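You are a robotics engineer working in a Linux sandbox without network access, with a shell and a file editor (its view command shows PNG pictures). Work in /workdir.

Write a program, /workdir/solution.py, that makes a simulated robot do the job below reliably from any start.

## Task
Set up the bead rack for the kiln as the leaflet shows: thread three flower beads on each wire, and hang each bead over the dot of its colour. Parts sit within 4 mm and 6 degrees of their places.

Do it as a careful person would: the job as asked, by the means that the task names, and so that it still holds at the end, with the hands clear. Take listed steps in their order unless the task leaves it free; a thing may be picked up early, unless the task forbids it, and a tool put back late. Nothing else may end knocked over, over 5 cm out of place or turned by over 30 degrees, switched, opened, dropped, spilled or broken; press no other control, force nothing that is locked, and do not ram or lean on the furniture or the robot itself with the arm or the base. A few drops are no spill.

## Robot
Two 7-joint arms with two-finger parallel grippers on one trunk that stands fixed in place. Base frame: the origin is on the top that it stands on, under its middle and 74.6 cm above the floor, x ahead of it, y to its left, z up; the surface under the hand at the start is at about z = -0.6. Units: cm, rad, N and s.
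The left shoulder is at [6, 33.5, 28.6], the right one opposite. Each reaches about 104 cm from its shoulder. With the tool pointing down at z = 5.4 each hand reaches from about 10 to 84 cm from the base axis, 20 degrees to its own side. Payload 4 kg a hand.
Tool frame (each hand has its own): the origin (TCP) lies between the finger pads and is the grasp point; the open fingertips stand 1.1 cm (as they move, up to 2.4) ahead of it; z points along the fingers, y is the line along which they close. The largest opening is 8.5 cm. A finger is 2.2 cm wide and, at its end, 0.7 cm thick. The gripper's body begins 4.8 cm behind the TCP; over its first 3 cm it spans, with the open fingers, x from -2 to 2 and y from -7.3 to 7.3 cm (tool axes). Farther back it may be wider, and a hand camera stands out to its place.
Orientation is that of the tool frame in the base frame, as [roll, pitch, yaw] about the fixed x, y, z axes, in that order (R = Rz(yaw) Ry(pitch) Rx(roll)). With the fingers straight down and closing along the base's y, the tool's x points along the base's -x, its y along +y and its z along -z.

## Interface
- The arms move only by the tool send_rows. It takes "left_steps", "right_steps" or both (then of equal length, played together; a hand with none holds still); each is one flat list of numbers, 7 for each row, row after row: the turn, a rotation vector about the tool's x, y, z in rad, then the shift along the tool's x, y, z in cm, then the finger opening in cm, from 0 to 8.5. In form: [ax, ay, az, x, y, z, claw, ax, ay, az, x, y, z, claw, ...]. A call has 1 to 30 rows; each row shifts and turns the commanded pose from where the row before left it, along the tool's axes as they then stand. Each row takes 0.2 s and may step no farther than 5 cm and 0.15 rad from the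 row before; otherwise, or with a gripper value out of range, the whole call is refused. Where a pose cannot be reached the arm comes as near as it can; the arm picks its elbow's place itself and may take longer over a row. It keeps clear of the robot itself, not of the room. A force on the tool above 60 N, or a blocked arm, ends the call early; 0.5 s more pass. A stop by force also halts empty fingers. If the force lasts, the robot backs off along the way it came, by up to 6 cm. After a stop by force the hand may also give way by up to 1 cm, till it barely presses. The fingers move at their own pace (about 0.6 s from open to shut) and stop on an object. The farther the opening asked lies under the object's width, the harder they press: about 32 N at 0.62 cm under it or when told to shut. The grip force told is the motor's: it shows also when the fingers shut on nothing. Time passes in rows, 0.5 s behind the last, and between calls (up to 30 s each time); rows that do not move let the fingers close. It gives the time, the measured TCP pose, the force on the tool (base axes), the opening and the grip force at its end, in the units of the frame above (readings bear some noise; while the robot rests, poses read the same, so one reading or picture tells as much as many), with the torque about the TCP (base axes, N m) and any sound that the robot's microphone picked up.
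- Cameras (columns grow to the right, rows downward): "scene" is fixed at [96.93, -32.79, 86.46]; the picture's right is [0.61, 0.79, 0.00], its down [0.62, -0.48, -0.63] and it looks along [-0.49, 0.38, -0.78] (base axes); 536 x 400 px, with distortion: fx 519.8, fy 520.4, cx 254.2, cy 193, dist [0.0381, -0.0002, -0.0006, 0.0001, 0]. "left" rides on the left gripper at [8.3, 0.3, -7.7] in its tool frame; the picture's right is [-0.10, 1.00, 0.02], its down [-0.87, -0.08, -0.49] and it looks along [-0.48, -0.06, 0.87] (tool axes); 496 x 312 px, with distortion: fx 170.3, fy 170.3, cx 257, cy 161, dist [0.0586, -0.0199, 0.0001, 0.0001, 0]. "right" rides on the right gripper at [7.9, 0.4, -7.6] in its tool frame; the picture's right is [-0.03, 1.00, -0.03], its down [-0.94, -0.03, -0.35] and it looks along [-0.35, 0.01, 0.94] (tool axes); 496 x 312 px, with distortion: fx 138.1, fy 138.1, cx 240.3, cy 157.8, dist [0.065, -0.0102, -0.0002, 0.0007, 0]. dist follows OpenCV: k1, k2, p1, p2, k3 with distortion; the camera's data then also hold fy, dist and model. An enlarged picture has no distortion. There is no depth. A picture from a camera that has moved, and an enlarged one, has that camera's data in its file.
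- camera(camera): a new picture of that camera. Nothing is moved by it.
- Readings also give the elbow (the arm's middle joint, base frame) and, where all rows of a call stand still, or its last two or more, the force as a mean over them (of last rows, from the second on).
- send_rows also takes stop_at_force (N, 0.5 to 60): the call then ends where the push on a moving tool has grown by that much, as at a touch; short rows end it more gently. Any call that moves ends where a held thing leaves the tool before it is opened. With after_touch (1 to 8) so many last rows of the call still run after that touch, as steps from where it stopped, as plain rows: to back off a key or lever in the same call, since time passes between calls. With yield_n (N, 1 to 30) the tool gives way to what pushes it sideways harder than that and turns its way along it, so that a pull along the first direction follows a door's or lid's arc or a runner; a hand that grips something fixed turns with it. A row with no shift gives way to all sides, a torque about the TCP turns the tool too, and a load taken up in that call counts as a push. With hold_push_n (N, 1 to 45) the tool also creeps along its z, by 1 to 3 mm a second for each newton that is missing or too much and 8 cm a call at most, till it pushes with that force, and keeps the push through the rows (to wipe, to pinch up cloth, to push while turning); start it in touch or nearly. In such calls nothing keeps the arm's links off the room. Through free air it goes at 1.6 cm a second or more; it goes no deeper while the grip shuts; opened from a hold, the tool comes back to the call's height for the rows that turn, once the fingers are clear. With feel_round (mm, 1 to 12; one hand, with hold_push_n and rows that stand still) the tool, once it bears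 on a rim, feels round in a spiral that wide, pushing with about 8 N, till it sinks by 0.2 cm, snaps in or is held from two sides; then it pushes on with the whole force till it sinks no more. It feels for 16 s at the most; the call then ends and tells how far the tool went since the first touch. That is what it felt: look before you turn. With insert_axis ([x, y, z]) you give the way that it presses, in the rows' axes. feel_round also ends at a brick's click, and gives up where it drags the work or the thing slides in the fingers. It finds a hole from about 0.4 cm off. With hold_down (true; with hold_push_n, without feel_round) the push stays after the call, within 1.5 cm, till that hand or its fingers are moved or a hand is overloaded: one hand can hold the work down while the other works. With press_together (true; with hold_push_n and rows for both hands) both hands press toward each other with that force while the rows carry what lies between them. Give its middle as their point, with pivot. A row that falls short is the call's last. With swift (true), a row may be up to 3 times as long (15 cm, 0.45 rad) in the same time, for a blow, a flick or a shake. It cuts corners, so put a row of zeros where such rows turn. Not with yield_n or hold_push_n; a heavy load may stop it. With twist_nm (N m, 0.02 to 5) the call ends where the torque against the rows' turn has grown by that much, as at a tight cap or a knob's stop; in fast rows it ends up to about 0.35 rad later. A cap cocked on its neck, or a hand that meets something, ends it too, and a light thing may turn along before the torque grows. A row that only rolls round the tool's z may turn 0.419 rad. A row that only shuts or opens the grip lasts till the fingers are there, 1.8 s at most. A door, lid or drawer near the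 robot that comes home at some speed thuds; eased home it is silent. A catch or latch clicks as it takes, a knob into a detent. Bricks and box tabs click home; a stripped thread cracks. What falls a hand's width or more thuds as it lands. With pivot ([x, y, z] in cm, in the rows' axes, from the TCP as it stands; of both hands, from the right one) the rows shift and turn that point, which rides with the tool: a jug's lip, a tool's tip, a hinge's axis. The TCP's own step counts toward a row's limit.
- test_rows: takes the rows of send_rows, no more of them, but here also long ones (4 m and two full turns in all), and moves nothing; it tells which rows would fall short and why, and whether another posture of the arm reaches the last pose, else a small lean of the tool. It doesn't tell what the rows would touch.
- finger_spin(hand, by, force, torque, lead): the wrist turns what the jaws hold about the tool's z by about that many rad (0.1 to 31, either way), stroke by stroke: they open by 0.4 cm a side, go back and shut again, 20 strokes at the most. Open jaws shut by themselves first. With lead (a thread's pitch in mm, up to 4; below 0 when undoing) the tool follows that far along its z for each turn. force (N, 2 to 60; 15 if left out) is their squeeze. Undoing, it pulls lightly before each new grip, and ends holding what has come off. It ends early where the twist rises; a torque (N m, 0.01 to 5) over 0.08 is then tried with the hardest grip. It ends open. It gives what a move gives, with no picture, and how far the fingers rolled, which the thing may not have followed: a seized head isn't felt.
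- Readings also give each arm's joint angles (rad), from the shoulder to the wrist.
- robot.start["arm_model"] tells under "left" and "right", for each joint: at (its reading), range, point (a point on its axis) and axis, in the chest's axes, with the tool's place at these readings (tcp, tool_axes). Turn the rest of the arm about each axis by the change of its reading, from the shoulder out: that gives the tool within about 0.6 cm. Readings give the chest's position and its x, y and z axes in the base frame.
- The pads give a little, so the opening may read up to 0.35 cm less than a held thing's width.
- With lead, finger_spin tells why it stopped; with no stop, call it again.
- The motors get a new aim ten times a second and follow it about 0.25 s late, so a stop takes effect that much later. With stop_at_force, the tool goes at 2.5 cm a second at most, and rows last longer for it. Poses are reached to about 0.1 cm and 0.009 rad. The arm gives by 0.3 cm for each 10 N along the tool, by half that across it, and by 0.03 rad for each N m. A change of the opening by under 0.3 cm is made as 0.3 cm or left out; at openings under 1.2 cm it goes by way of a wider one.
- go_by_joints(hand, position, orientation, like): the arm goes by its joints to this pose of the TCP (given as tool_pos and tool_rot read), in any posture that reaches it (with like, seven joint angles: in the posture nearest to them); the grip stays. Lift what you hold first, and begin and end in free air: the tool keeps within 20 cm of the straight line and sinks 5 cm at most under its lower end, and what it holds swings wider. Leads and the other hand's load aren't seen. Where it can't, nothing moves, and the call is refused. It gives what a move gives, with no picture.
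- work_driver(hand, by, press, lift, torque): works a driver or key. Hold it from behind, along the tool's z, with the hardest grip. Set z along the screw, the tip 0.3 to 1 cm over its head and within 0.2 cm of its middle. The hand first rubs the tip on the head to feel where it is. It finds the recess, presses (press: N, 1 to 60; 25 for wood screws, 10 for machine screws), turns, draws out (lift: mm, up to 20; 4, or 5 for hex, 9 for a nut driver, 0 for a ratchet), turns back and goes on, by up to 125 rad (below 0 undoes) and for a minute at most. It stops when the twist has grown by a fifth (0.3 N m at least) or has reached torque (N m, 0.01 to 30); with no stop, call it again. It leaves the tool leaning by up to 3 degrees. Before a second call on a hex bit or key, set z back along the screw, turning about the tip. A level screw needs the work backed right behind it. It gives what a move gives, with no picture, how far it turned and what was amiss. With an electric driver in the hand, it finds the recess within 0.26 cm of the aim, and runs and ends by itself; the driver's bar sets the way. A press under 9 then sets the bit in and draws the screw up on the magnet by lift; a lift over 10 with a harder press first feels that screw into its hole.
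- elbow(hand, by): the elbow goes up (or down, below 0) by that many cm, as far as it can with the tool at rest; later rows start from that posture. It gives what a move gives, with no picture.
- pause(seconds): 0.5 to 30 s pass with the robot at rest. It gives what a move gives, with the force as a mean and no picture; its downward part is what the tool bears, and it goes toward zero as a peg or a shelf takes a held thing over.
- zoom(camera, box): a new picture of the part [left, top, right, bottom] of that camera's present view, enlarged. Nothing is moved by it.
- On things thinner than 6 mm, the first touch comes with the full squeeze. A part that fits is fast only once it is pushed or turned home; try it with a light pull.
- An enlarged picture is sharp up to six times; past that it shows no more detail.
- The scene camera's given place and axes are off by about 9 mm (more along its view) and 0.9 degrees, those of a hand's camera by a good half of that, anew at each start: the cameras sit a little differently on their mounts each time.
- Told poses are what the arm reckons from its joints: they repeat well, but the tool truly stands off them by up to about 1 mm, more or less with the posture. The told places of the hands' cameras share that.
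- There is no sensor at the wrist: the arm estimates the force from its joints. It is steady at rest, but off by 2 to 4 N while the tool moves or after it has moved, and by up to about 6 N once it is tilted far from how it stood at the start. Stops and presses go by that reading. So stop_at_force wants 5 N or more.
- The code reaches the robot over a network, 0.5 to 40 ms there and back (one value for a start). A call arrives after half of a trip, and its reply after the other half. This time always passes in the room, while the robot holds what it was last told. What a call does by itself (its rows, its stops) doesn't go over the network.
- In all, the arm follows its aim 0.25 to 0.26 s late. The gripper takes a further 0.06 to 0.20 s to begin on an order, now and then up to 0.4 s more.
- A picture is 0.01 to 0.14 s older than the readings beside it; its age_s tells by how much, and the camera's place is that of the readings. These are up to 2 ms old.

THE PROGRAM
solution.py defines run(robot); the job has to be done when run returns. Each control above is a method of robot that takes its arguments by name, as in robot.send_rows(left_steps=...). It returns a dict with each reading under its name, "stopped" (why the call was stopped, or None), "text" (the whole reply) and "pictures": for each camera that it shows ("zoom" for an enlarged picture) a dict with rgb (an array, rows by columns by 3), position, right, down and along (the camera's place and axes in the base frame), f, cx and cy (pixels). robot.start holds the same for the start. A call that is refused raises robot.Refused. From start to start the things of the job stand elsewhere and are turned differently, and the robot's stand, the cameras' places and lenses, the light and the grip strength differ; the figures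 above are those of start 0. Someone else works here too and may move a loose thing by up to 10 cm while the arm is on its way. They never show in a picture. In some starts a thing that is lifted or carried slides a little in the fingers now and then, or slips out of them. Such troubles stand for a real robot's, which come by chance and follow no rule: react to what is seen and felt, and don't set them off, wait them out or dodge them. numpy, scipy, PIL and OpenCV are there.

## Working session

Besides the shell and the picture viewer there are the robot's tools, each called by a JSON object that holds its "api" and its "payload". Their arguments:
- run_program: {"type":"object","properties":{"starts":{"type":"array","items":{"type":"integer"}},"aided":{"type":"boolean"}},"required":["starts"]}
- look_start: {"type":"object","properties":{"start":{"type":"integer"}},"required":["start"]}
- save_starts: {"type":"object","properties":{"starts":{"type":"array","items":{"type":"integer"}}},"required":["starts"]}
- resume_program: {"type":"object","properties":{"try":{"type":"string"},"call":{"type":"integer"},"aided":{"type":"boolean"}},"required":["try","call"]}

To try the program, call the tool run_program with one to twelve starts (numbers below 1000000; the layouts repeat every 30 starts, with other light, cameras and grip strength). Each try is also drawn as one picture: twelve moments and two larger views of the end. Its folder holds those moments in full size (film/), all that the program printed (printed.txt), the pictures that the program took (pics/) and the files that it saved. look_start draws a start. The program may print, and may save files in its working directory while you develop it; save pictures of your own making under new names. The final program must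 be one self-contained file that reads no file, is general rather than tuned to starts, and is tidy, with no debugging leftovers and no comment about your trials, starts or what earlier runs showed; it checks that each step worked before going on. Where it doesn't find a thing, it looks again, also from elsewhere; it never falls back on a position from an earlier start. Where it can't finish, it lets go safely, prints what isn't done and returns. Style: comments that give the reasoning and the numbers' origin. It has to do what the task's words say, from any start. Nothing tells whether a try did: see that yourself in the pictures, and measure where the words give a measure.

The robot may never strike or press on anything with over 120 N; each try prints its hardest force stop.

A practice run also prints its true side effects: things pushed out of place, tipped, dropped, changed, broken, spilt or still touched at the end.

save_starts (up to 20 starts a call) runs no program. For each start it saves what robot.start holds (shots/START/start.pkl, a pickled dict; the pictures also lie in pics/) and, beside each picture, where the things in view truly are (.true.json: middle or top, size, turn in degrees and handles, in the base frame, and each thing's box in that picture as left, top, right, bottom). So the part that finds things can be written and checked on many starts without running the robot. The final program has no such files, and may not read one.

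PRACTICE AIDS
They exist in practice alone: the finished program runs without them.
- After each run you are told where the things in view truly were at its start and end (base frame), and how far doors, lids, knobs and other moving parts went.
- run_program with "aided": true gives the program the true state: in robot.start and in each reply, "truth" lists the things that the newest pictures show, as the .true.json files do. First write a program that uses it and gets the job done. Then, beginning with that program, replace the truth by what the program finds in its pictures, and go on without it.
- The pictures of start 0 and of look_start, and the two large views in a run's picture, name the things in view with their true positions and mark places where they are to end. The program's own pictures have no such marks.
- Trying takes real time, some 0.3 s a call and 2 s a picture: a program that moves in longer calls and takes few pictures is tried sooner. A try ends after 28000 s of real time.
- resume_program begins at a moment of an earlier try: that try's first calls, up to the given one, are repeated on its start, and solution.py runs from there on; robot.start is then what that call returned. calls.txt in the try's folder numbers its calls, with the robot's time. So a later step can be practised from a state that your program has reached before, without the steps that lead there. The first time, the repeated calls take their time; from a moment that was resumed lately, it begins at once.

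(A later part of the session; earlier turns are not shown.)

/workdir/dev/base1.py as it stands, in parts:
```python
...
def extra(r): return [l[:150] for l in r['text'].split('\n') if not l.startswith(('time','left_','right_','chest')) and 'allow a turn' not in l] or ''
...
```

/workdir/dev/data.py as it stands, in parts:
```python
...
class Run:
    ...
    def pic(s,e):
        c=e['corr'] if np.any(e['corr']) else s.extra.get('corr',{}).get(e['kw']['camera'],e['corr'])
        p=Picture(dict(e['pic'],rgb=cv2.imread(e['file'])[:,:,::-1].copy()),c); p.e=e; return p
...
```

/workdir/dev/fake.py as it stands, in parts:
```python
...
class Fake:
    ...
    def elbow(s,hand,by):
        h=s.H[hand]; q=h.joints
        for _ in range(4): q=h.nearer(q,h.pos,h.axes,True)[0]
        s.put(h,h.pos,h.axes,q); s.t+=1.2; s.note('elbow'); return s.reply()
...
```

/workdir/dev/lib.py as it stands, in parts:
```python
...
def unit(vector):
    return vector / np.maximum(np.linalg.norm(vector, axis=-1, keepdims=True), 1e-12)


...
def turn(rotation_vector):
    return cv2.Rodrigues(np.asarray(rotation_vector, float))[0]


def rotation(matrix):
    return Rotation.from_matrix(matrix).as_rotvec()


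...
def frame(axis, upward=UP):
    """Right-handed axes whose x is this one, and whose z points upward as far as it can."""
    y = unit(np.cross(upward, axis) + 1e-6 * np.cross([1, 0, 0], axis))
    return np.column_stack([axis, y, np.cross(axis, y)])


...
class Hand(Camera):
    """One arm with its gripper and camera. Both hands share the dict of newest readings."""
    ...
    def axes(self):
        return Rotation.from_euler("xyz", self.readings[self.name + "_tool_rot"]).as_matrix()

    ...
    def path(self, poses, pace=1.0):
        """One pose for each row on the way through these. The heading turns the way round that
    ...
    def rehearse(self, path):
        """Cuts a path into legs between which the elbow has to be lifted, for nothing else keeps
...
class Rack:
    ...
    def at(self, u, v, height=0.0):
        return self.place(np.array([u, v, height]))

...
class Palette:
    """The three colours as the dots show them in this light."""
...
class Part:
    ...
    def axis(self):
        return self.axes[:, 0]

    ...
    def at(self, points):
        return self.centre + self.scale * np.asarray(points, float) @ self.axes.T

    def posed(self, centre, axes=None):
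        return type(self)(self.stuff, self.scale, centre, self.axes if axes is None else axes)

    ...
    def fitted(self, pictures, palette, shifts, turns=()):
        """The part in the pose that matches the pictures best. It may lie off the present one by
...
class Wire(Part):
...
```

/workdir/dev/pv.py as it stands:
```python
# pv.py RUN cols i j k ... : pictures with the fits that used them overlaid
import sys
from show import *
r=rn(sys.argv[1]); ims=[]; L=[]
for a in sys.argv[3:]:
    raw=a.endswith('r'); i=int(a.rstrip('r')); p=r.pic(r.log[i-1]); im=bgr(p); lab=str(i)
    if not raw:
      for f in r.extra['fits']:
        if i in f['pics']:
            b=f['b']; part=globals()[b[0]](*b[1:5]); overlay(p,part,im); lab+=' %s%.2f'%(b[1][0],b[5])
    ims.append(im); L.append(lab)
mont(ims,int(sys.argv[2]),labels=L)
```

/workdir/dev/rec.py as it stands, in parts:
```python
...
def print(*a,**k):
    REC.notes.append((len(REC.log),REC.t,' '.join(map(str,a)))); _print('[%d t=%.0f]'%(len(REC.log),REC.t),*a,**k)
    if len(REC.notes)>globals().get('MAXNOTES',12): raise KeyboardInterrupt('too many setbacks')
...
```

{"api": "run_program", "payload": {"starts": [4,0], "aided": true}}

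```text
start 4: the program ran to its end; ended at 344 s after 420 calls; force stops 0; side effects: br wire3 is still touched; br bead31 is still touched; br bead33 is still touched; picture: runs/016_start4/film.png
truly, at the start (base frame, cm): notched end plate middle [43.6, -14.3, 3.5], turned 72.0 degrees; notched end plate middle [45.1, -22.2, 3.5], turned -107.0 degrees; bead wire middle [41.8, 25.8, 2.1], turned -92.0 degrees; flower bead middle [36.7, -28.4, 1.1], turned 149.0 degrees; flower bead middle [35.4, 23.2, -0.1], turned -102.0 degrees; flower bead middle [47.0, -39.4, 1.1], turned -147.0 degrees; bead wire middle [45.6, 25.7, 2.1], turned -92.0 degrees; flower bead middle [63.5, 15.4, 1.1], turned -23.0 degrees; flower bead middle [49.2, -33.6, 1.1], turned -173.0 degrees; flower bead middle [63.7, 24.6, 1.1], turned -73.0 degrees; bead wire middle [49.5, 25.6, 2.1], turned -92.0 degrees; flower bead middle [60.9, -25.5, 1.1], turned -75.0 degrees; flower bead middle [61.2, 6.6, 1.1], turned 93.0 degrees; flower bead middle [61.8, -19.4, 1.1], turned 45.0 degrees; bead rack foot middle [48.6, -0.2, 1.6], turned 88.0 degrees; bead rack board middle [51.0, -0.3, 1.1], turned 88.0 degrees
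truly, at the end (base frame, cm): notched end plate middle [48.9, 7.4, 5.1], turned 89.0 degrees; notched end plate middle [48.6, -7.9, 5.1], turned -92.0 degrees; bead wire middle [41.8, 25.8, 2.1], turned -92.0 degrees; flower bead middle [36.7, -28.4, 1.1], turned 149.0 degrees; flower bead middle [35.4, 23.2, -0.1], turned -102.0 degrees; flower bead middle [47.0, -39.4, 1.1], turned -147.0 degrees; bead wire middle [45.6, 25.7, 2.1], turned -92.0 degrees; flower bead middle [63.5, 15.4, 1.1], turned -23.0 degrees; flower bead middle [49.2, -33.6, 1.1], turned -173.0 degrees; flower bead middle [63.7, 24.6, 1.1], turned -73.0 degrees; bead wire middle [55.1, 18.0, 10.6], turned -76.0 degrees; flower bead middle [54.9, 18.6, 9.3], turned -128.0 degrees; flower bead middle [61.2, 6.6, 1.1], turned 93.0 degrees; flower bead middle [57.6, 10.6, 22.3], turned 26.0 degrees; bead rack board middle [51.0, -0.3, 1.1], turned 88.0 degrees; bead rack foot middle [48.7, -0.2, 1.6], turned 89.0 degrees
[362 t=300] Setback: the bead does not go over the wire's tip.
[419 t=344] Setback: the bead does not go over the wire's tip.
too many setbacks
real 638 s cpu 24 s

start 0: the program ran to its end; ended at 522 s after 525 calls; force stops 0; side effects: none; picture: runs/016_start0/film.png
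truly, at the start (base frame, cm): notched end plate middle [45.5, -9.1, 3.5], turned -100.0 degrees; notched end plate middle [46.0, -13.0, 3.5], turned 82.0 degrees; bead wire middle [39.3, 32.9, 2.1], turned -88.0 degrees; flower bead middle [48.8, -19.4, 1.1], turned 166.0 degrees; flower bead middle [35.4, 32.9, 1.1], turned 95.0 degrees; flower bead middle [36.5, 28.8, 1.1], turned -71.0 degrees; bead wire middle [43.0, 33.0, 2.1], turned -88.0 degrees; flower bead middle [57.7, 50.5, 0.0], turned -157.0 degrees; flower bead middle [50.6, -33.5, 0.0], turned 95.0 degrees; flower bead middle [35.7, 17.3, 1.1], turned -165.0 degrees; bead wire middle [46.7, 33.2, 2.1], turned -88.0 degrees; flower bead middle [58.0, -16.7, 1.1], turned -149.0 degrees; flower bead middle [35.3, -34.2, 0.0], turned 39.0 degrees; flower bead middle [62.8, 5.4, 1.1], turned 177.0 degrees; bead rack foot middle [47.5, 8.2, 1.7], turned 92.0 degrees; bead rack board middle [49.8, 8.3, 1.1], turned 92.0 degrees
truly, at the end (base frame, cm): notched end plate middle [47.4, 15.7, 5.0], turned -88.0 degrees; notched end plate middle [47.8, 0.9, 5.0], turned 92.0 degrees; bead wire middle [39.3, 32.9, 2.1], turned -88.0 degrees; flower bead middle [43.2, 3.9, 6.9], turned -178.0 degrees; flower bead middle [47.6, 6.5, 6.9], turned 1.0 degrees; flower bead middle [36.5, 28.8, 1.1], turned -71.0 degrees; bead wire middle [47.6, 8.0, 7.1], turned -89.0 degrees; flower bead middle [57.1, -4.6, 1.1], turned -127.0 degrees; flower bead middle [47.6, 7.8, 6.9], turned 1.0 degrees; flower bead middle [35.7, 17.3, 1.1], turned -165.0 degrees; bead wire middle [43.0, 8.0, 7.1], turned -89.0 degrees; flower bead middle [43.0, 12.2, 6.9], turned -178.0 degrees; flower bead middle [47.6, 9.1, 6.9],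 turned 1.0 degrees; flower bead middle [43.0, 8.0, 6.9], turned -178.0 degrees; bead rack foot middle [47.6, 8.2, 1.7], turned 92.0 degrees; bead rack board middle [49.8, 8.3, 1.1], turned 92.0 degrees
[429 t=422] Setback: the bead does not go over the wire's tip.
[524 t=521] Setback: the left hand finds no way to where it is needed.
too many setbacks
real 1093 s cpu 28 s
```

```bash
cd /workdir
python3 dev/show.py 4 300 362 | sed 's/thread>//' | cut -c1-170
```

```text
016_start4 rack (array([48.63, -0.15,  0.4 ]), np.float64(1.542), np.float64(0.954))
300 248.4 r take>settle>follow n1 [ 60.78 -25.56   5.43] o3.67 F[1. 0. 0.]
301 249.1 r take>settle>follow n1 [ 60.91 -25.47   5.42] o3.67 F[ 0. -2.  0.]
302 250.6 r take>feel n5 [ 60.73 -25.48   2.94] o3.67 F[-0. -1.  1.]
303 251.7 r take>grip n1 [ 60.72 -25.48   2.94] o2.66 F[-0. -1.  1.]
305 255.4 r go>follow n16 [56.85  3.18 23.07] o2.66 F[ 1. -2.  0.]
306 255.4 r look
307 256.3 r follow n2 [56.17  8.22 25.97] o2.66 F[ 1. -1.  1.]
308 256.3 r look
      fit Wire steel [54.82 15.79 12.97] -> [54.86 15.83 13.  ] ax [ 0.08 -0.5   0.86] m0.51 [306, 308]
309 256.3 r look
      fit Bead blue [56.03  9.15 24.35] -> [56.01  9.17 24.3 ] ax [ 0.09 -0.49  0.87] m0.93 [309]
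      fit Bead blue [56.03  9.15 24.35] -> [55.74  9.26 24.07] ax [ 0.09 -0.49  0.87] m0.94 [309]
      fit Bead blue [56.03  9.15 24.35] -> [55.7   9.27 24.04] ax [ 0.17 -0.48  0.86] m0.96 [309]
310 257.4 r settle>follow n1 [55.86  9.51 24.24] o2.66 F[ 1. -1.  2.]
311 258.1 r settle>follow n1 [55.87  9.45 24.18] o2.66 F[ 1. -1.  2.]
312 261.6 r feel n15 [55.41 12.26 19.22] o2.66 F[ 0. -1.  1.]
313 262.7 r grip n1 [55.41 12.26 19.21] o3.92 F[-0. -1.  1.]
314 263.7 r move_by>follow n2 [56.04  8.22 26.12] o3.92 F[ 1. -1.  1.]
315 263.7 l look
      fit Bead blue [54.74 16.53 11.78] -> [54.65 16.53 11.9 ] ax [ 0.08 -0.49  0.87] m0.95 [315]
317 266.9 r take>go>follow n10 [ 61.65 -19.42   6.4 ] o3.60 F[ 1. -0. -1.]
318 266.9 r take>look
      fit Bead yellow [ 61.77 -19.38   1.07] -> [ 61.74 -19.31   1.07] ax [0. 0. 1.] m0.88 [318]
319 267.7 r take>settle>follow n1 [ 61.84 -19.29   5.49] o3.64 F[ 1. -0.  1.]
320 268.4 r take>settle>follow n1 [ 61.66 -19.29   5.52] o3.60 F[ 1. -1.  0.]
321 269.1 r take>settle>follow n1 [ 61.72 -19.38   5.37] o3.60 F[ 1. -1.  1.]
322 270.6 r take>feel n5 [ 61.76 -19.23   2.89] o3.60 F[ 1. -1.  1.]
323 271.7 r take>grip n1 [ 61.77 -19.23   2.89] o2.77 F[ 1. -1.  1.]
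325 274.2 r go>follow n10 [56.9  3.3 23.1] o2.77 F[ 1. -2.  2.]
326 274.2 r look
327 275.2 r follow n2 [56.18  8.38 26.01] o2.77 F[-1. -1.  1.]
328 275.2 r look
      fit Wire steel [54.86 15.88 12.98] -> [54.54 16.23 12.62] ax [ 0.07 -0.5   0.86] m0.58 [326, 328]
329 275.2 r look
      fit Bead yellow [55.97  9.27 24.43] -> [55.99  9.26 24.45] ax [ 0.08 -0.49  0.87] m0.69 [329]
      fit Bead yellow [55.97  9.27 24.43] -> [55.32  9.51 23.82] ax [ 0.08 -0.49  0.87] m0.75 [329]
      fit Bead yellow [55.97  9.27 24.43] -> [55.14  9.53 23.75] ax [ 0.21 -0.47  0.86] m0.84 [329]
330 276.4 r settle>follow n2 [56.03  9.47 24.47] o2.77 F[-0. -2.  2.]
331 278.4 r feel n15 [55.9  10.26 23.17] o2.77 F[ 0. -2.  2.] STOP stopped in row 7 (right hand):
332 279.2 r follow n1 [56.16  8.39 26.47] o2.77 F[ 0. -2.  2.]
334 280.5 r go>follow n4 [56.98  3.23 23.36] o2.77 F[-0. -2.  2.]
335 280.5 r look
336 281.4 r follow n2 [56.19  8.41 26.42] o2.77 F[-0. -2.  0.]
337 281.4 r look
      fit Wire steel [54.54 16.23 12.62] -> [54.88 16.23 12.5 ] ax [ 0.08 -0.49  0.87] m0.54 [335, 337]
338 281.4 r look
      fit Bead yellow [55.52  9.66 24.08] -> [55.57  9.68 24.06] ax [ 0.07 -0.49  0.87] m0.87 [338]
      fit Bead yellow [55.52  9.66 24.08] -> [55.43  9.74 23.9 ] ax [ 0.07 -0.49  0.87] m0.85 [338]
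      fit Bead yellow [55.52  9.66 24.08] -> [55.38  9.75 23.88] ax [ 0.14 -0.48  0.87] m0.85 [338]
339 282.5 r settle>follow n1 [56.42  9.59 24.35] o2.77 F[ 2. -1.  2.]
340 284.5 r feel n15 [56.31 10.49 22.81] o2.77 F[-1. -2.  2.] STOP stopped in row 8 (right hand):
341 285.2 r follow n1 [56.57  8.41 26.39] o2.77 F[-0. -1.  1.]
343 286.5 r go>follow n4 [57.49  3.34 23.32] o2.77 F[ 1. -1.  0.]
344 286.5 r look
345 287.5 r follow n2 [56.7   8.38 26.31] o2.77 F[ 1. -1.  2.]
346 287.5 r look
      fit Wire steel [54.88 16.23 12.5 ] -> [54.98 16.24 12.28] ax [ 0.1  -0.49  0.87] m0.47 [344, 346]
347 287.5 r look
      fit Bead yellow [56.06  9.65 23.95] -> [56.03  9.63 23.98] ax [ 0.08 -0.49  0.87] m0.81 [347]
      fit Bead yellow [56.06  9.65 23.95] -> [55.61  9.84 23.5 ] ax [ 0.08 -0.49  0.87] m0.78 [347]
      fit Bead yellow [56.06  9.65 23.95] -> [56.26  9.52 24.23] ax [ 0.05 -0.5   0.87] m0.80 [347]
348 288.6 r settle>follow n1 [56.75  9.68 24.17] o2.77 F[ 0. -1.  1.]
349 289.3 r settle>follow n1 [56.87  9.57 24.14] o2.77 F[-0. -0.  2.]
350 290.0 r settle>follow n1 [56.87  9.73 24.11] o2.77 F[-1. -2.  2.]
351 292.2 r feel n15 [56.65 10.72 22.4 ] o2.77 F[ 1. -2.  1.] STOP stopped in row 8 (right hand):
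352 292.9 r follow n1 [57.    8.53 26.06] o2.77 F[-0. -2.  0.]
354 294.2 r go>follow n4 [57.94  3.37 23.18] o2.77 F[ 1. -1.  2.]
355 294.2 r look
356 295.1 r follow n2 [57.04  8.5  26.08] o2.77 F[-1. -2.  2.]
357 295.1 r look
      fit Wire steel [54.98 16.24 12.28] -> [54.81 16.98 11.68] ax [ 0.09 -0.51  0.86] m0.55 [355, 357]
358 295.1 r look
      fit Bead yellow [56.33  9.73 23.76] -> [56.34  9.75 23.73] ax [ 0.1  -0.49  0.87] m0.80 [358]
      fit Bead yellow [56.33  9.73 23.76] -> [56.36  9.74 23.74] ax [ 0.1  -0.49  0.87] m0.80 [358]
      fit Bead yellow [56.33  9.73 23.76] -> [56.29  9.78 23.67] ax [ 0.1  -0.49  0.87] m0.81 [358]
359 296.3 r settle>follow n1 [56.44 10.09 23.3 ] o2.77 F[ 1. -2.  1.]
360 297.0 r settle>follow n1 [56.54 10.1  23.46] o2.77 F[ 0. -1.  2.]
361 299.0 r feel n15 [56.58 10.91 22.  ] o2.77 F[ 0. -2.  1.] STOP stopped in row 8 (right hand):
362 299.8 r follow n1 [56.62  8.95 25.33] o2.77 F[-1. -2.  2.]
  *** Setback: the bead does not go over the wire's tip.
```

```bash
cd /workdir && python3 dev/pv.py 4 3 306 308 309r 326 328 329r 315 337 338r
```

```text
(no output)
```

View /workdir/dev/v.png

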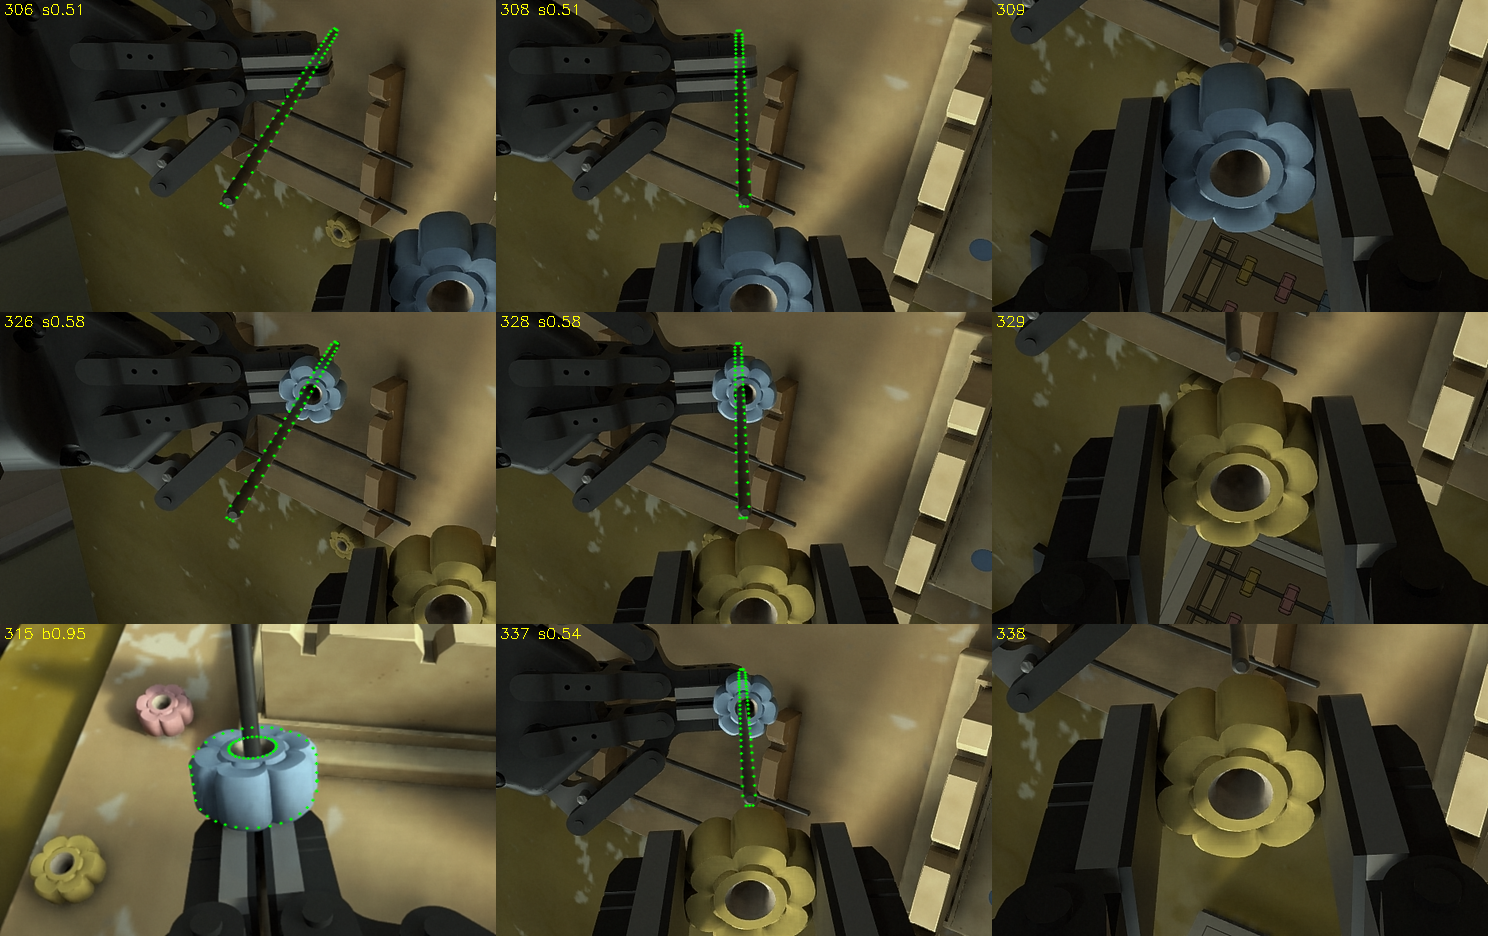

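```bash
cd /workdir && cat > /tmp/d.py <<'EOF'
import sys; sys.path.insert(0,'dev')
from show import *
def tool(r,i,h):
    for e in r.log[:i][::-1]:
        if h+'_tool_pos' in e: return np.array(e[h+'_tool_pos']),Rotation.from_euler('xyz',e[h+'_tool_rot']).as_matrix()
def tr(e,name,c):
    T=[np.array(t['centre']) for t in e.get('truth',[]) if name in t['name']]
    return min(T,key=lambda x:np.linalg.norm(x-c)) if T else c*np.nan
for n in ('016_start4','016_start0'):
    r=Run(n); pal=Palette.__new__(Palette); pal.__dict__=r.extra['pal']; last=None
    for f in r.extra['fits']:
        if 'thread' not in f['stack'] or f['i']==last: continue
        last=f['i']; e=r.log[f['i']-1]; g=globals()[f['a'][0]](*f['a'][1:5]); p=r.pic(e)
        if n[-1]=='4' and f['i']>350: break
        if 'remeasure' in f['stack']:
            P,A=tool(r,f['i'],'right'); b=g.fitted([p],pal,A.T[:2]*[[1.2],[.3]])
            nx=[x for x in r.log[f['i']:] if 'feel' in x['stack']][0]
            print('   bead',f['i'],g.stuff,'nom',(g.centre-P)@A,'plane',(b.centre-P)@A,'m%.2f'%b.match,'true',(tr(e,'flower',g.centre)-P)@A,'MISS' if nx['stopped'] else 'ok')
        elif f['a'][0]=='Wire':
            P,A=tool(r,f['i'],'left'); g=g.posed(g.centre-((g.centre-P)@A[:,1])*A[:,1],frame(unit(g.axis-(g.axis@A[:,1])*A[:,1]))); b=g.fitted([p],pal,g.axes.T[::2]*[[2],[1]],[.2*A[:,1]]); o=Wire(*f['b'][1:5])
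            print('wire',f['i'],'true mid',(tr(e,'wire',g.centre)-P)@A,'mid',(b.centre-P)@A,'tip nom',(g.at([10,0,0])-P)@A,'old',(o.at([10,0,0])-P)@A,'new',(b.at([10,0,0])-P)@A,'m%.2f'%b.match)
EOF
python3 /tmp/d.py
```

```text
wire 308 true mid [3.18 0.01 1.72] mid [3.22 0.   1.65] tip nom [12.7  0.   1.8] old [12.71 -0.02  1.74] new [12.77  0.    1.76] m0.64
   bead 309 blue nom [0.03 0.   1.87] plane [ 0.06 -0.09  1.87] m0.86 true [ 0.11 -0.06  1.85] ok
wire 328 true mid [3.19 0.03 1.68] mid [ 4.34 -0.    1.71] tip nom [12.73  0.    1.76] old [12.22  0.34  1.58] new [13.87 -0.    1.28] m0.55
   bead 329 yellow nom [-0.05  0.    1.82] plane [-0.08 -0.09  1.82] m0.66 true [-0.02 -0.06  1.78] MISS
wire 337 true mid [ 3.12 -0.02  1.73] mid [ 3.34 -0.    1.78] tip nom [12.63  0.    1.6 ] old [12.56  0.05  1.69] new [12.88 -0.    1.58] m0.61
   bead 338 yellow nom [-0.82 -0.    2.61] plane [-0.75 -0.03  2.61] m0.86 true [0.01 0.01 1.76] MISS
wire 346 true mid [3.15 0.04 1.75] mid [ 3.21 -0.    1.93] tip nom [12.94  0.    1.67] old [12.76 -0.07  1.78] new [12.75 -0.    1.68] m0.61
   bead 347 yellow nom [-0.78  0.    2.64] plane [-0.82 -0.12  2.64] m0.87 true [-0.07 -0.12  1.82] MISS
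wire 226 true mid [3.01 0.01 1.8 ] mid [2.73 0.   1.7 ] tip nom [12.33  0.    1.78] old [11.96 -0.03  1.76] new [11.98  0.    1.76] m0.73
   bead 227 blue nom [-0.07  0.    1.83] plane [-0.07 -0.05  1.83] m0.99 true [-0.05 -0.05  1.87] ok
wire 243 true mid [3.02 0.01 1.79] mid [ 3.77 -0.    1.73] tip nom [11.97  0.    1.74] old [12.03 -0.04  1.82] new [13.02 -0.    1.88] m0.57
   bead 244 yellow nom [-0.    0.    1.87] plane [-0.08  0.08  1.87] m0.98 true [0.01 0.06 1.84] ok
wire 261 true mid [3.02 0.01 1.77] mid [ 3.93 -0.    1.98] tip nom [12.02  0.    1.8 ] old [12.01 -0.05  1.8 ] new [13.18 -0.    1.68] m0.49
   bead 262 pink nom [0.06 0.   2.  ] plane [-0.04 -0.05  2.  ] m0.85 true [0.06 0.04 2.03] ok
wire 396 true mid [ 3.06 -0.    1.76] mid [ 2.73 -0.    1.68] tip nom [12.35 -0.    1.71] old [11.95 -0.02  1.73] new [11.98 -0.    1.73] m0.73
   bead 397 pink nom [0.02 0.   1.85] plane [ 0.06 -0.09  1.85] m0.84 true [ 0.06 -0.09  1.89] MISS
wire 406 true mid [ 3.02 -0.04  1.74] mid [2.73 0.   1.69] tip nom [12.45 -0.    1.72] old [11.86  0.05  1.73] new [11.98  0.    1.74] m0.71
   bead 407 pink nom [0.66 0.   1.26] plane [0.73 0.03 1.26] m0.67 true [0.1  0.05 1.78] MISS
wire 415 true mid [2.96 0.01 1.72] mid [3.05 0.   1.67] tip nom [12.29  0.    1.65] old [11.88  0.04  1.73] new [12.3   0.    1.76] m0.69
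   bead 416 pink nom [ 0.63 -0.    1.32] plane [ 0.65 -0.04  1.32] m0.75 true [ 0.06 -0.01  1.8 ] MISS
wire 424 true mid [ 2.94 -0.07  1.71] mid [2.68 0.   1.71] tip nom [12.25 -0.    1.71] old [11.95 -0.03  1.73] new [11.92  0.    1.73] m0.71
   bead 425 pink nom [0.57 0.   1.34] plane [ 0.57 -0.01  1.34] m0.83 true [0.05 0.   1.85] MISS
wire 451 true mid [ 2.96 -0.02  1.75] mid [2.6 0.  1.7] tip nom [12.36  0.    1.71] old [11.95 -0.07  1.72] new [11.84  0.    1.72] m0.70
   bead 452 pink nom [0.06 0.   1.86] plane [ 0.02 -0.03  1.86] m0.89 true [0.09 0.02 1.82] ok
wire 470 true mid [ 2.96 -0.03  1.76] mid [3.84 0.   1.63] tip nom [11.96 -0.    1.71] old [11.98 -0.08  1.7 ] new [13.09  0.    1.77] m0.52
   bead 471 blue nom [ 0.01 -0.    1.9 ] plane [0.01 0.01 1.9 ] m0.99 true [0.06 0.09 1.95] ok
wire 488 true mid [ 2.96 -0.03  1.75] mid [3.6  0.   1.58] tip nom [11.98 -0.    1.7 ] old [11.86 -0.    1.69] new [12.85  0.    1.78] m0.51
   bead 489 yellow nom [ 0.04 -0.    1.96] plane [ 0.08 -0.07  1.96] m0.95 true [-0.01 -0.01  2.04] ok
```

```bash
cd /workdir
python3 dev/show.py 0 74 104 | grep -A3 "lower_plate>look" | grep fit; python3 dev/show.py 0 268 330 | cut -c1-150 | grep -v "settle"; python3 dev/show.py 0 508 524 | cut -c1-150
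```

```text
      fit Plate wood [47.29 15.6   8.  ] -> [47.32 15.6   7.99] ax [1.   0.03 0.  ] m0.86 [77]
      fit Plate wood [47.29 15.6   8.  ] -> [47.42 15.61  8.21] ax [1.   0.03 0.  ] m0.87 [77]
      fit Plate wood [47.29 15.6   8.  ] -> [47.22 15.6   8.11] ax [ 1.    0.03 -0.04] m0.87 [77]
      fit Plate wood [47.81  0.81  8.11] -> [47.77  0.81  8.16] ax [1.   0.03 0.  ] m0.82 [98]
      fit Plate wood [47.81  0.81  8.11] -> [47.77  0.81  8.18] ax [1.   0.03 0.  ] m0.82 [98]
      fit Plate wood [47.81  0.81  8.11] -> [48.22  0.82  8.66] ax [1.   0.03 0.06] m0.79 [98]
016_start0 rack (array([47.49,  8.23,  0.51]), np.float64(1.601), np.float64(0.925))
268 258.7 l thread>look
      fit Bead pink [52.96 16.99 13.75] -> [52.81 16.95 13.87] ax [ 0.09 -0.48  0.87] m0.96 [268]
270 262.0 r hang_wire>go>park>follow n13 [ 46.   -35.98  31.09] o3.80 F[0. 1. 1.]
272 265.2 l hang_wire>go>follow n13 [42.81 10.87 12.42] o0.32 F[2. 0. 1.]
273 265.2 l hang_wire>check_foot>look
274 265.2 l hang_wire>look
275 265.2 r hang_wire>look
      fit Wire steel [42.88  8.1  10.71] -> [42.88  8.08 10.61] ax [ 0.03 -1.   -0.01] m0.24 [274, 275]
      fit Wire steel [42.88  8.1  10.71] -> [42.91  7.1  10.51] ax [ 0.03 -1.   -0.01] m0.36 [274, 275]
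      fit Wire steel [42.88  8.1  10.71] -> [42.91  7.13 10.37] ax [ 0.03 -1.    0.02] m0.40 [274, 275]
277 268.6 l hang_wire>feel n5 [42.74 11.88  9.22] o0.36 F[-0.  1.  1.]
278 269.6 l hang_wire>release>grip n1 [42.75 11.87  9.22] o1.40 F[-0.  1.  1.]
279 270.4 l hang_wire>release>move_by>follow n1 [42.87 11.9  12.73] o1.40 F[ 0.  0. -0.]
281 273.2 l space_row>measure_row>look>go>follow n10 [46.91 13.68 14.  ] o1.40 F[-1. -0.  1.]
282 273.2 l space_row>measure_row>look>look
      fit Wire steel [42.87  8.09  7.16] -> [42.8   8.86  7.16] ax [ 0.03 -1.    0.  ] m0.64 [282]
      fit Bead blue [42.76 10.11  6.97] -> [42.78 10.09  6.97] ax [ 0.03 -1.    0.  ] m0.99 [282]
      fit Bead yellow [42.8   8.82  6.97] -> [42.85  8.77  6.97] ax [ 0.03 -1.    0.  ] m0.94 [282]
      fit Bead pink [42.84  7.52  6.97] -> [42.78  7.38  6.97] ax [ 0.03 -1.    0.  ] m0.93 [282]
284 276.2 l space_row>slide>go>follow n10 [42.74  6.53 11.24] o3.28 F[1. 0. 1.]
285 277.7 l space_row>slide>feel n5 [42.79  6.52  8.72] o3.28 F[-2.  0.  2.]
286 279.0 l space_row>slide>grip n1 [42.81  6.5   8.76] o2.68 F[-0.  0.  2.]
287 279.7 l space_row>slide>move_by>follow n1 [42.77  6.51  8.97] o2.68 F[-0.  0.  0.]
288 281.5 l space_row>slide>feel n6 [42.83  3.76  8.92] o2.68 F[1. 1. 1.]
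289 282.2 l space_row>slide>move_by>follow n1 [42.88  3.75  8.82] o2.68 F[1. 1. 1.]
290 283.3 l space_row>slide>grip n1 [42.9   3.76  8.9 ] o3.24 F[1. 1. 0.]
291 284.2 l space_row>slide>move_by>follow n1 [42.86  3.79 12.35] o3.24 F[ 1.  0. -0.]
293 286.8 l space_row>measure_row>look>go>follow n10 [46.93 13.62 14.1 ] o3.24 F[ 0. -2. -0.]
294 286.8 l space_row>measure_row>look>look
      fit Wire steel [42.87  8.09  7.16] -> [42.94  8.96  7.16] ax [ 0.03 -1.    0.  ] m0.67 [294]
      fit Bead blue [42.91 10.1   6.97] -> [42.79 10.12  6.97] ax [ 0.03 -1.    0.  ] m0.98 [294]
      fit Bead yellow [42.95  8.77  6.97] -> [42.8   8.76  6.97] ax [ 0.03 -1.    0.  ] m0.94 [294]
      fit Bead pink [42.99  7.39  6.97] -> [42.86  4.75  6.97] ax [ 0.03 -1.    0.  ] m0.77 [294]
296 289.6 l space_row>slide>go>follow n10 [42.77 11.01 11.24] o3.24 F[-0.  1.  1.]
297 291.1 l space_row>slide>feel n5 [42.77 10.98  8.77] o3.24 F[0. 1. 0.]
298 292.1 l space_row>slide>grip n1 [42.77 10.98  8.78] o2.65 F[0. 1. 1.]
299 292.8 l space_row>slide>move_by>follow n1 [42.73 10.98  9.  ] o2.65 F[-0.  1.  0.]
300 293.9 l space_row>slide>feel n3 [42.73 12.06  9.03] o2.65 F[ 0. -2.  1.]
301 294.6 l space_row>slide>move_by>follow n1 [42.74 12.1   8.87] o2.65 F[ 0. -2.  2.]
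302 295.6 l space_row>slide>grip n1 [42.74 12.1   8.86] o3.24 F[ 0. -2.  2.]
303 296.5 l space_row>slide>move_by>follow n1 [42.67 12.15 12.46] o3.24 F[ 2.  1. -2.]
305 299.1 l space_row>measure_row>look>go>follow n10 [46.94 13.6  14.01] o3.24 F[ 1. -0.  0.]
306 299.1 l space_row>measure_row>look>look
      fit Wire steel [42.87  8.09  7.16] -> [42.95  8.91  7.16] ax [ 0.03 -1.    0.  ] m0.67 [306]
      fit Bead blue [42.91 10.13  6.97] -> [42.72 11.26  6.97] ax [ 0.03 -1.    0.  ] m0.90 [306]
      fit Bead yellow [42.95  8.76  6.97] -> [42.8   8.78  6.97] ax [ 0.03 -1.    0.  ] m0.96 [306]
      fit Bead pink [43.06  4.75  6.97] -> [42.86  4.74  6.97] ax [ 0.03 -1.    0.  ] m0.79 [306]
308 301.9 l space_row>slide>go>follow n10 [42.75 11.3  11.26] o3.24 F[ 0. -1.  2.]
309 303.4 l space_row>slide>feel n5 [42.73 11.2   8.73] o3.24 F[ 0. -0.  1.]
310 304.9 l space_row>slide>grip n1 [42.72 11.2   8.72] o2.68 F[ 0. -0.  1.]
311 305.6 l space_row>slide>move_by>follow n1 [42.71 11.22  8.93] o2.68 F[ 0. -1.  0.]
312 306.7 l space_row>slide>feel n3 [42.67 12.39  9.02] o2.68 F[ 0. -2.  0.]
313 307.4 l space_row>slide>move_by>follow n1 [42.7  12.38  8.89] o2.68 F[ 0. -1.  0.]
314 308.4 l space_row>slide>grip n1 [42.7  12.38  8.89] o3.24 F[ 0. -1.  0.]
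315 309.8 l space_row>slide>move_by>follow n1 [42.67 12.43 12.31] o3.24 F[-0.  0. -0.]
317 312.4 l space_row>measure_row>look>go>follow n10 [46.92 13.64 14.03] o3.24 F[-1.  0.  1.]
318 312.4 l space_row>measure_row>look>look
      fit Wire steel [42.87  8.09  7.16] -> [42.94  8.93  7.16] ax [ 0.03 -1.    0.  ] m0.63 [318]
      fit Bead blue [42.87 11.26  6.97] -> [42.68 12.51  6.97] ax [ 0.03 -1.    0.  ] m0.84 [318]
      fit Bead yellow [42.94  8.79  6.97] -> [42.78  8.81  6.97] ax [ 0.03 -1.    0.  ] m0.95 [318]
      fit Bead pink [43.05  4.74  6.97] -> [42.84  4.75  6.97] ax [ 0.03 -1.    0.  ] m0.78 [318]
320 315.3 l space_row>slide>go>follow n10 [42.71 12.54 11.25] o3.24 F[1. 1. 2.]
321 317.5 l space_row>slide>feel n5 [42.61 12.56  8.93] o3.24 F[0. 1. 1.]
322 319.0 l space_row>slide>grip n1 [42.62 12.56  8.93] o2.68 F[0. 1. 1.]
323 319.8 l space_row>slide>move_by>follow n1 [42.6  12.56  9.11] o2.68 F[ 0.  1. -0.]
324 320.7 l space_row>slide>feel n2 [42.63 13.15  9.12] o2.68 F[ 1. -1. -1.]
325 321.4 l space_row>slide>move_by>follow n1 [42.59 13.2   8.96] o2.68 F[ 2. -1. -1.]
326 322.8 l space_row>slide>grip n1 [42.58 13.21  8.97] o3.24 F[ 2. -1. -0.]
327 323.7 l space_row>slide>move_by>follow n1 [42.6  13.16 12.56] o3.24 F[ 0.  1. -0.]
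329 326.4 l space_row>measure_row>look>go>follow n10 [47.   13.65 13.97] o3.24 F[-1. -0. -0.]
330 326.4 l space_row>measure_row>look>look
      fit Wire steel [42.87  8.09  7.16] -> [42.96  8.99  7.16] ax [ 0.03 -1.    0.  ] m0.66 [330]
      fit Bead blue [42.85 12.52  6.97] -> [42.67 13.2   6.97] ax [ 0.03 -1.    0.  ] m0.83 [330]
      fit Bead yellow [42.96  8.81  6.97] -> [42.81  8.82  6.97] ax [ 0.03 -1.    0.  ] m0.95 [330]
      fit Bead pink [43.08  4.75  6.97] -> [42.88  4.78  6.97] ax [ 0.03 -1.    0.  ] m0.77 [330]
016_start0 rack (array([47.49,  8.23,  0.51]), np.float64(1.601), np.float64(0.925))
508 504.9 l make_handy>take>look
      fit Bead yellow [57.66 50.55  0.05] -> [57.62 50.56  0.05] ax [0. 0. 1.] m0.99 [508]
509 505.7 l make_handy>take>settle>follow n1 [57.6  50.51  4.51] o3.47 F[ 2. -0.  0.]
510 507.2 l make_handy>take>settle>follow n1 [57.59 50.69  4.41] o3.47 F[ 0. -0.  0.]
511 507.9 l make_handy>take>settle>follow n1 [57.68 50.65  4.41] o3.47 F[-0.  0. -1.]
512 509.4 l make_handy>take>feel n5 [57.62 50.52  1.94] o3.47 F[1. 2. 1.]
513 510.6 l make_handy>take>grip n1 [57.62 50.51  1.95] o2.65 F[1. 2. 2.]
515 515.0 l make_handy>lay_bead>go>follow n19 [57.34 -4.44  4.64] o2.65 F[ 1.  0. -0.]
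516 516.5 l make_handy>lay_bead>feel n5 [57.06 -4.53  3.1 ] o2.65 F[1. 0. 1.]
517 517.4 l make_handy>lay_bead>release>grip n1 [57.06 -4.51  3.07] o3.83 F[1. 0. 1.]
518 518.2 l make_handy>lay_bead>release>move_by>follow n1 [57.05 -4.5   6.58] o3.83 F[ 1.  0. -1.]
520 519.8 l make_handy>lay_bead>inspect>look>go>follow n5 [52.14 -1.45 14.04] o3.83 F[ 2. -1. -1.]
521 519.8 l make_handy>lay_bead>inspect>look>look
523 521.2 l make_handy>lay_bead>inspect>look>go>follow n4 [56.03  5.78 14.01] o3.83 F[ 1. -1. -1.]
524 521.2 l make_handy>lay_bead>inspect>look>look
      fit Bead yellow [57.02 -4.51  1.2 ] -> [57.09 -4.49  1.29] ax [-0.    0.03  1.  ] m0.97 [521, 524]
      fit Bead yellow [57.09 -4.49  1.16] -> [57.05 -4.52  1.16] ax [0. 0. 1.] m0.96 [521, 524]
  *** Setback: the left hand finds no way to where it is needed.
```

```bash
cd /workdir && cat > /tmp/d.py <<'EOF'
import sys; sys.path.insert(0,'dev')
from show import *
for n in ('016_start0',):
    r=Run(n); C={}; rd=lambda e,h:(np.array(e[h+'_tool_pos']),Rotation.from_euler('xyz',e[h+'_tool_rot']).as_matrix())
    for h in('left','right'): C[h]=rd(r.start,h)
    for e in r.log:
        for h in('left','right'):
            if e['call']=='send_rows' and h+'_steps' in e['kw']:
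                p,a=C[h]; p0=p
                for w in np.reshape(e['kw'][h+'_steps'],(-1,7)): p=p+a@w[3:6]; a=a@turn(w[:3])
                P,A=rd(e,h); C[h]=(P,A) if e['stopped'] else (p,a)
                if 70<e['i']<100 or 215<e['i']<250 or 283<e['i']<292: print(e['i'],h[0],e['stack'][-4:-1],'mv',p-p0,'err',P-p,'rot',(rotation(A@a.T)*1000).round(0),'STOP'*bool(e['stopped']))
            elif e['call'] in('elbow','go_by_joints') and e['kw']['hand']==h: print(e['i'],e['call'],rd(e,h)[0]-C[h][0],e[h+'_joint angles'],e[h+'_elbow'])
EOF
python3 /tmp/d.py | tr -d "'"; python3 dev/pv.py 0 2 274r 275r 282 330
```

```text
71 r [take, settle, follow] mv [0.15 0.1  0.  ] err [ 0.02 -0.03 -0.05] rot [ 7. -1. -2.] 
72 r [seat_plate, take, feel] mv [-0.07 -0.03 -2.53] err [-0.01 -0.05 -0.08] rot [ 5.  2. -2.] 
73 r [seat_plate, take, grip] mv [0. 0. 0.] err [-0.01 -0.05 -0.07] rot [5. 2. 0.] 
75 r [lower_plate, go, follow] mv [ 1.86 24.74  4.4 ] err [-0.01 -0.08  0.01] rot [-0. -0.  0.] 
78 r [lower_plate, settle, follow] mv [-0.04  0.   -1.45] err [ 0.04 -0.06 -0.03] rot [ 0.  1. -1.] 
79 r [seat_plate, lower_plate, feel] mv [ 0.  -0.  -2.1] err [ 0.   -0.08  0.57] rot [ 1.  3. -1.] STOP
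80 r [seat_plate, release, grip] mv [0. 0. 0.] err [0.01 0.   0.02] rot [0. 0. 0.] 
81 r [release, move_by, follow] mv [0.  0.  3.5] err [0.04 0.05 0.  ] rot [-0. -0. -0.] 
83 r [look, go, follow] mv [-6.17  3.23  1.94] err [0.01 0.03 0.02] rot [-5. -8.  2.] 
86 r [look, go, follow] mv [-2.43 -4.53 -0.02] err [-0.03  0.07 -0.04] rot [-2. -7.  3.] 
89 r [take, go, follow] mv [  7.32 -27.34  -3.49] err [0.05 0.08 0.02] rot [ 4. -4. -0.] 
91 r [take, settle, follow] mv [-0.03 -0.02 -0.95] err [-0.02  0.08 -0.03] rot [ 2. -6.  2.] 
92 r [take, settle, follow] mv [0.07 0.   0.05] err [-0.01  0.12 -0.01] rot [ 0. -6.  4.] 
93 r [seat_plate, take, feel] mv [-0.03 -0.04 -2.53] err [ 0.04  0.11 -0.06] rot [ 0. -6.  4.] 
94 r [seat_plate, take, grip] mv [0. 0. 0.] err [ 0.03  0.11 -0.06] rot [-2. -6.  2.] 
96 r [lower_plate, go, follow] mv [ 1.81 13.81  4.56] err [ 0.06  0.09 -0.01] rot [-2. -8.  2.] 
99 r [lower_plate, settle, follow] mv [-0.05  0.03 -1.61] err [ 0.03  0.12 -0.06] rot [ -3. -10.   2.] 
209 elbow [-0.16 -0.05 -0.01] [-0.475, 0.522, -0.332, 1.866, -0.415, 0.826, 1.944] [24.2, 42.99, 65.19]
211 elbow [-0.22 -0.08 -0.01] [-0.485, 0.592, -0.272, 1.862, -0.714, 0.916, 2.204] [26.38, 44.32, 63.59]
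213 elbow [-0.19 -0.04 -0.01] [-0.45, 0.679, -0.182, 1.876, -0.997, 1.042, 2.443] [29.52, 45.0, 61.41]
216 r [take, go, follow] mv [ 12.01  19.38 -24.45] err [-0.1  -0.04  0.01] rot [ 4.  5. -1.] 
218 r [take, settle, follow] mv [-0.05 -0.09 -1.02] err [-0.12 -0.17 -0.01] rot [-0.  7. -5.] 
219 r [take, settle, follow] mv [0.01 0.14 0.02] err [-0.1  -0.16  0.03] rot [1. 4. 0.] 
220 r [string_row, take, feel] mv [-0.   -0.02 -2.54] err [-0.12 -0.07 -0.06] rot [0. 5. 0.] 
221 r [string_row, take, grip] mv [0. 0. 0.] err [-0.12 -0.06 -0.03] rot [1. 4. 0.] 
223 r [thread, go, follow] mv [-2.95 21.89 19.4 ] err [ 0.04 -0.14  0.12] rot [ 4.  5. -5.] 
225 r [string_row, thread, follow] mv [-1.05  5.19  2.84] err [ 0.04 -0.1   0.04] rot [ 4.  4. -2.] 
228 r [thread, settle, follow] mv [-0.14  1.19 -2.07] err [ 0.1  -0.14  0.06] rot [5. 4. 1.] 
229 r [string_row, thread, feel] mv [-0.5   2.79 -4.94] err [ 0.05 -0.07  0.04] rot [5. 4. 1.] 
230 r [string_row, thread, grip] mv [0. 0. 0.] err [ 0.05 -0.07  0.05] rot [5. 2. 1.] 
231 r [thread, move_by, follow] mv [ 0.72 -3.92  6.94] err [ 0.05 -0.1   0.02] rot [-1.  3. -3.] 
234 r [take, go, follow] mv [  3.02 -14.95 -18.66] err [ 0.01 -0.15  0.05] rot [-4.  5. -3.] 
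236 r [take, settle, follow] mv [-0.04 -0.02 -1.02] err [ 0.03 -0.1   0.03] rot [ 1.  2. -4.] 
237 r [string_row, take, feel] mv [-0.03 -0.06 -2.48] err [-0.05 -0.08  0.  ] rot [ 1.  2. -4.] 
238 r [string_row, take, grip] mv [0. 0. 0.] err [-0.06 -0.08  0.01] rot [ 1.  2. -4.] 
240 r [thread, go, follow] mv [-2.06  9.97 19.08] err [ 0.17 -0.13  0.09] rot [ 2.  7. -5.] 
242 r [string_row, thread, follow] mv [-1.15  5.15  2.93] err [ 0.15 -0.06 -0.  ] rot [1. 6. 1.] 
245 r [thread, settle, follow] mv [-0.15  0.96 -1.88] err [ 0.21 -0.14  0.05] rot [-0.  6. -2.] 
246 r [thread, settle, follow] mv [-0.07  0.08 -0.05] err [ 0.15 -0.15  0.09] rot [-2.  5. -5.] 
247 r [string_row, thread, feel] mv [-0.51  2.83 -4.92] err [ 0.13 -0.03 -0.  ] rot [-2.  6. -3.] 
248 r [string_row, thread, grip] mv [0. 0. 0.] err [ 0.14 -0.04  0.02] rot [-2.  5. -3.] 
249 r [thread, move_by, follow] mv [ 0.7  -3.97  6.91] err [ 0.11 -0.07 -0.06] rot [-2.  6. -3.] 
284 l [slide, go, follow] mv [-4.16 -7.1  -2.77] err [-0.1  -0.06  0.07] rot [-6. -1.  4.] 
285 l [space_row, slide, feel] mv [ 0.06  0.02 -2.46] err [-0.11 -0.08  0.01] rot [-6. -1.  2.] 
286 l [space_row, slide, grip] mv [0. 0. 0.] err [-0.09 -0.1   0.05] rot [-6. -1.  2.] 
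287 l [slide, move_by, follow] mv [ 0.   -0.    0.21] err [-0.13 -0.09  0.05] rot [-6. -1.  2.] 
288 l [space_row, slide, feel] mv [ 0.08 -2.77 -0.02] err [-0.15 -0.07  0.01] rot [-6. -1.  2.] 
289 l [slide, move_by, follow] mv [-0.   0.  -0.1] err [-0.1  -0.08  0.02] rot [-6. -1.  2.] 
290 l [space_row, slide, grip] mv [0. 0. 0.] err [-0.08 -0.07  0.1 ] rot [-6. -1.  2.] 
291 l [slide, move_by, follow] mv [ 0.   -0.02  3.5 ] err [-0.12 -0.02  0.05] rot [-8. -2.  2.] 
382 elbow [-0.3   0.03  0.24] [-0.426, 0.665, -0.147, 1.888, -1.011, 1.054, 2.454] [29.4, 44.2, 61.69]
```

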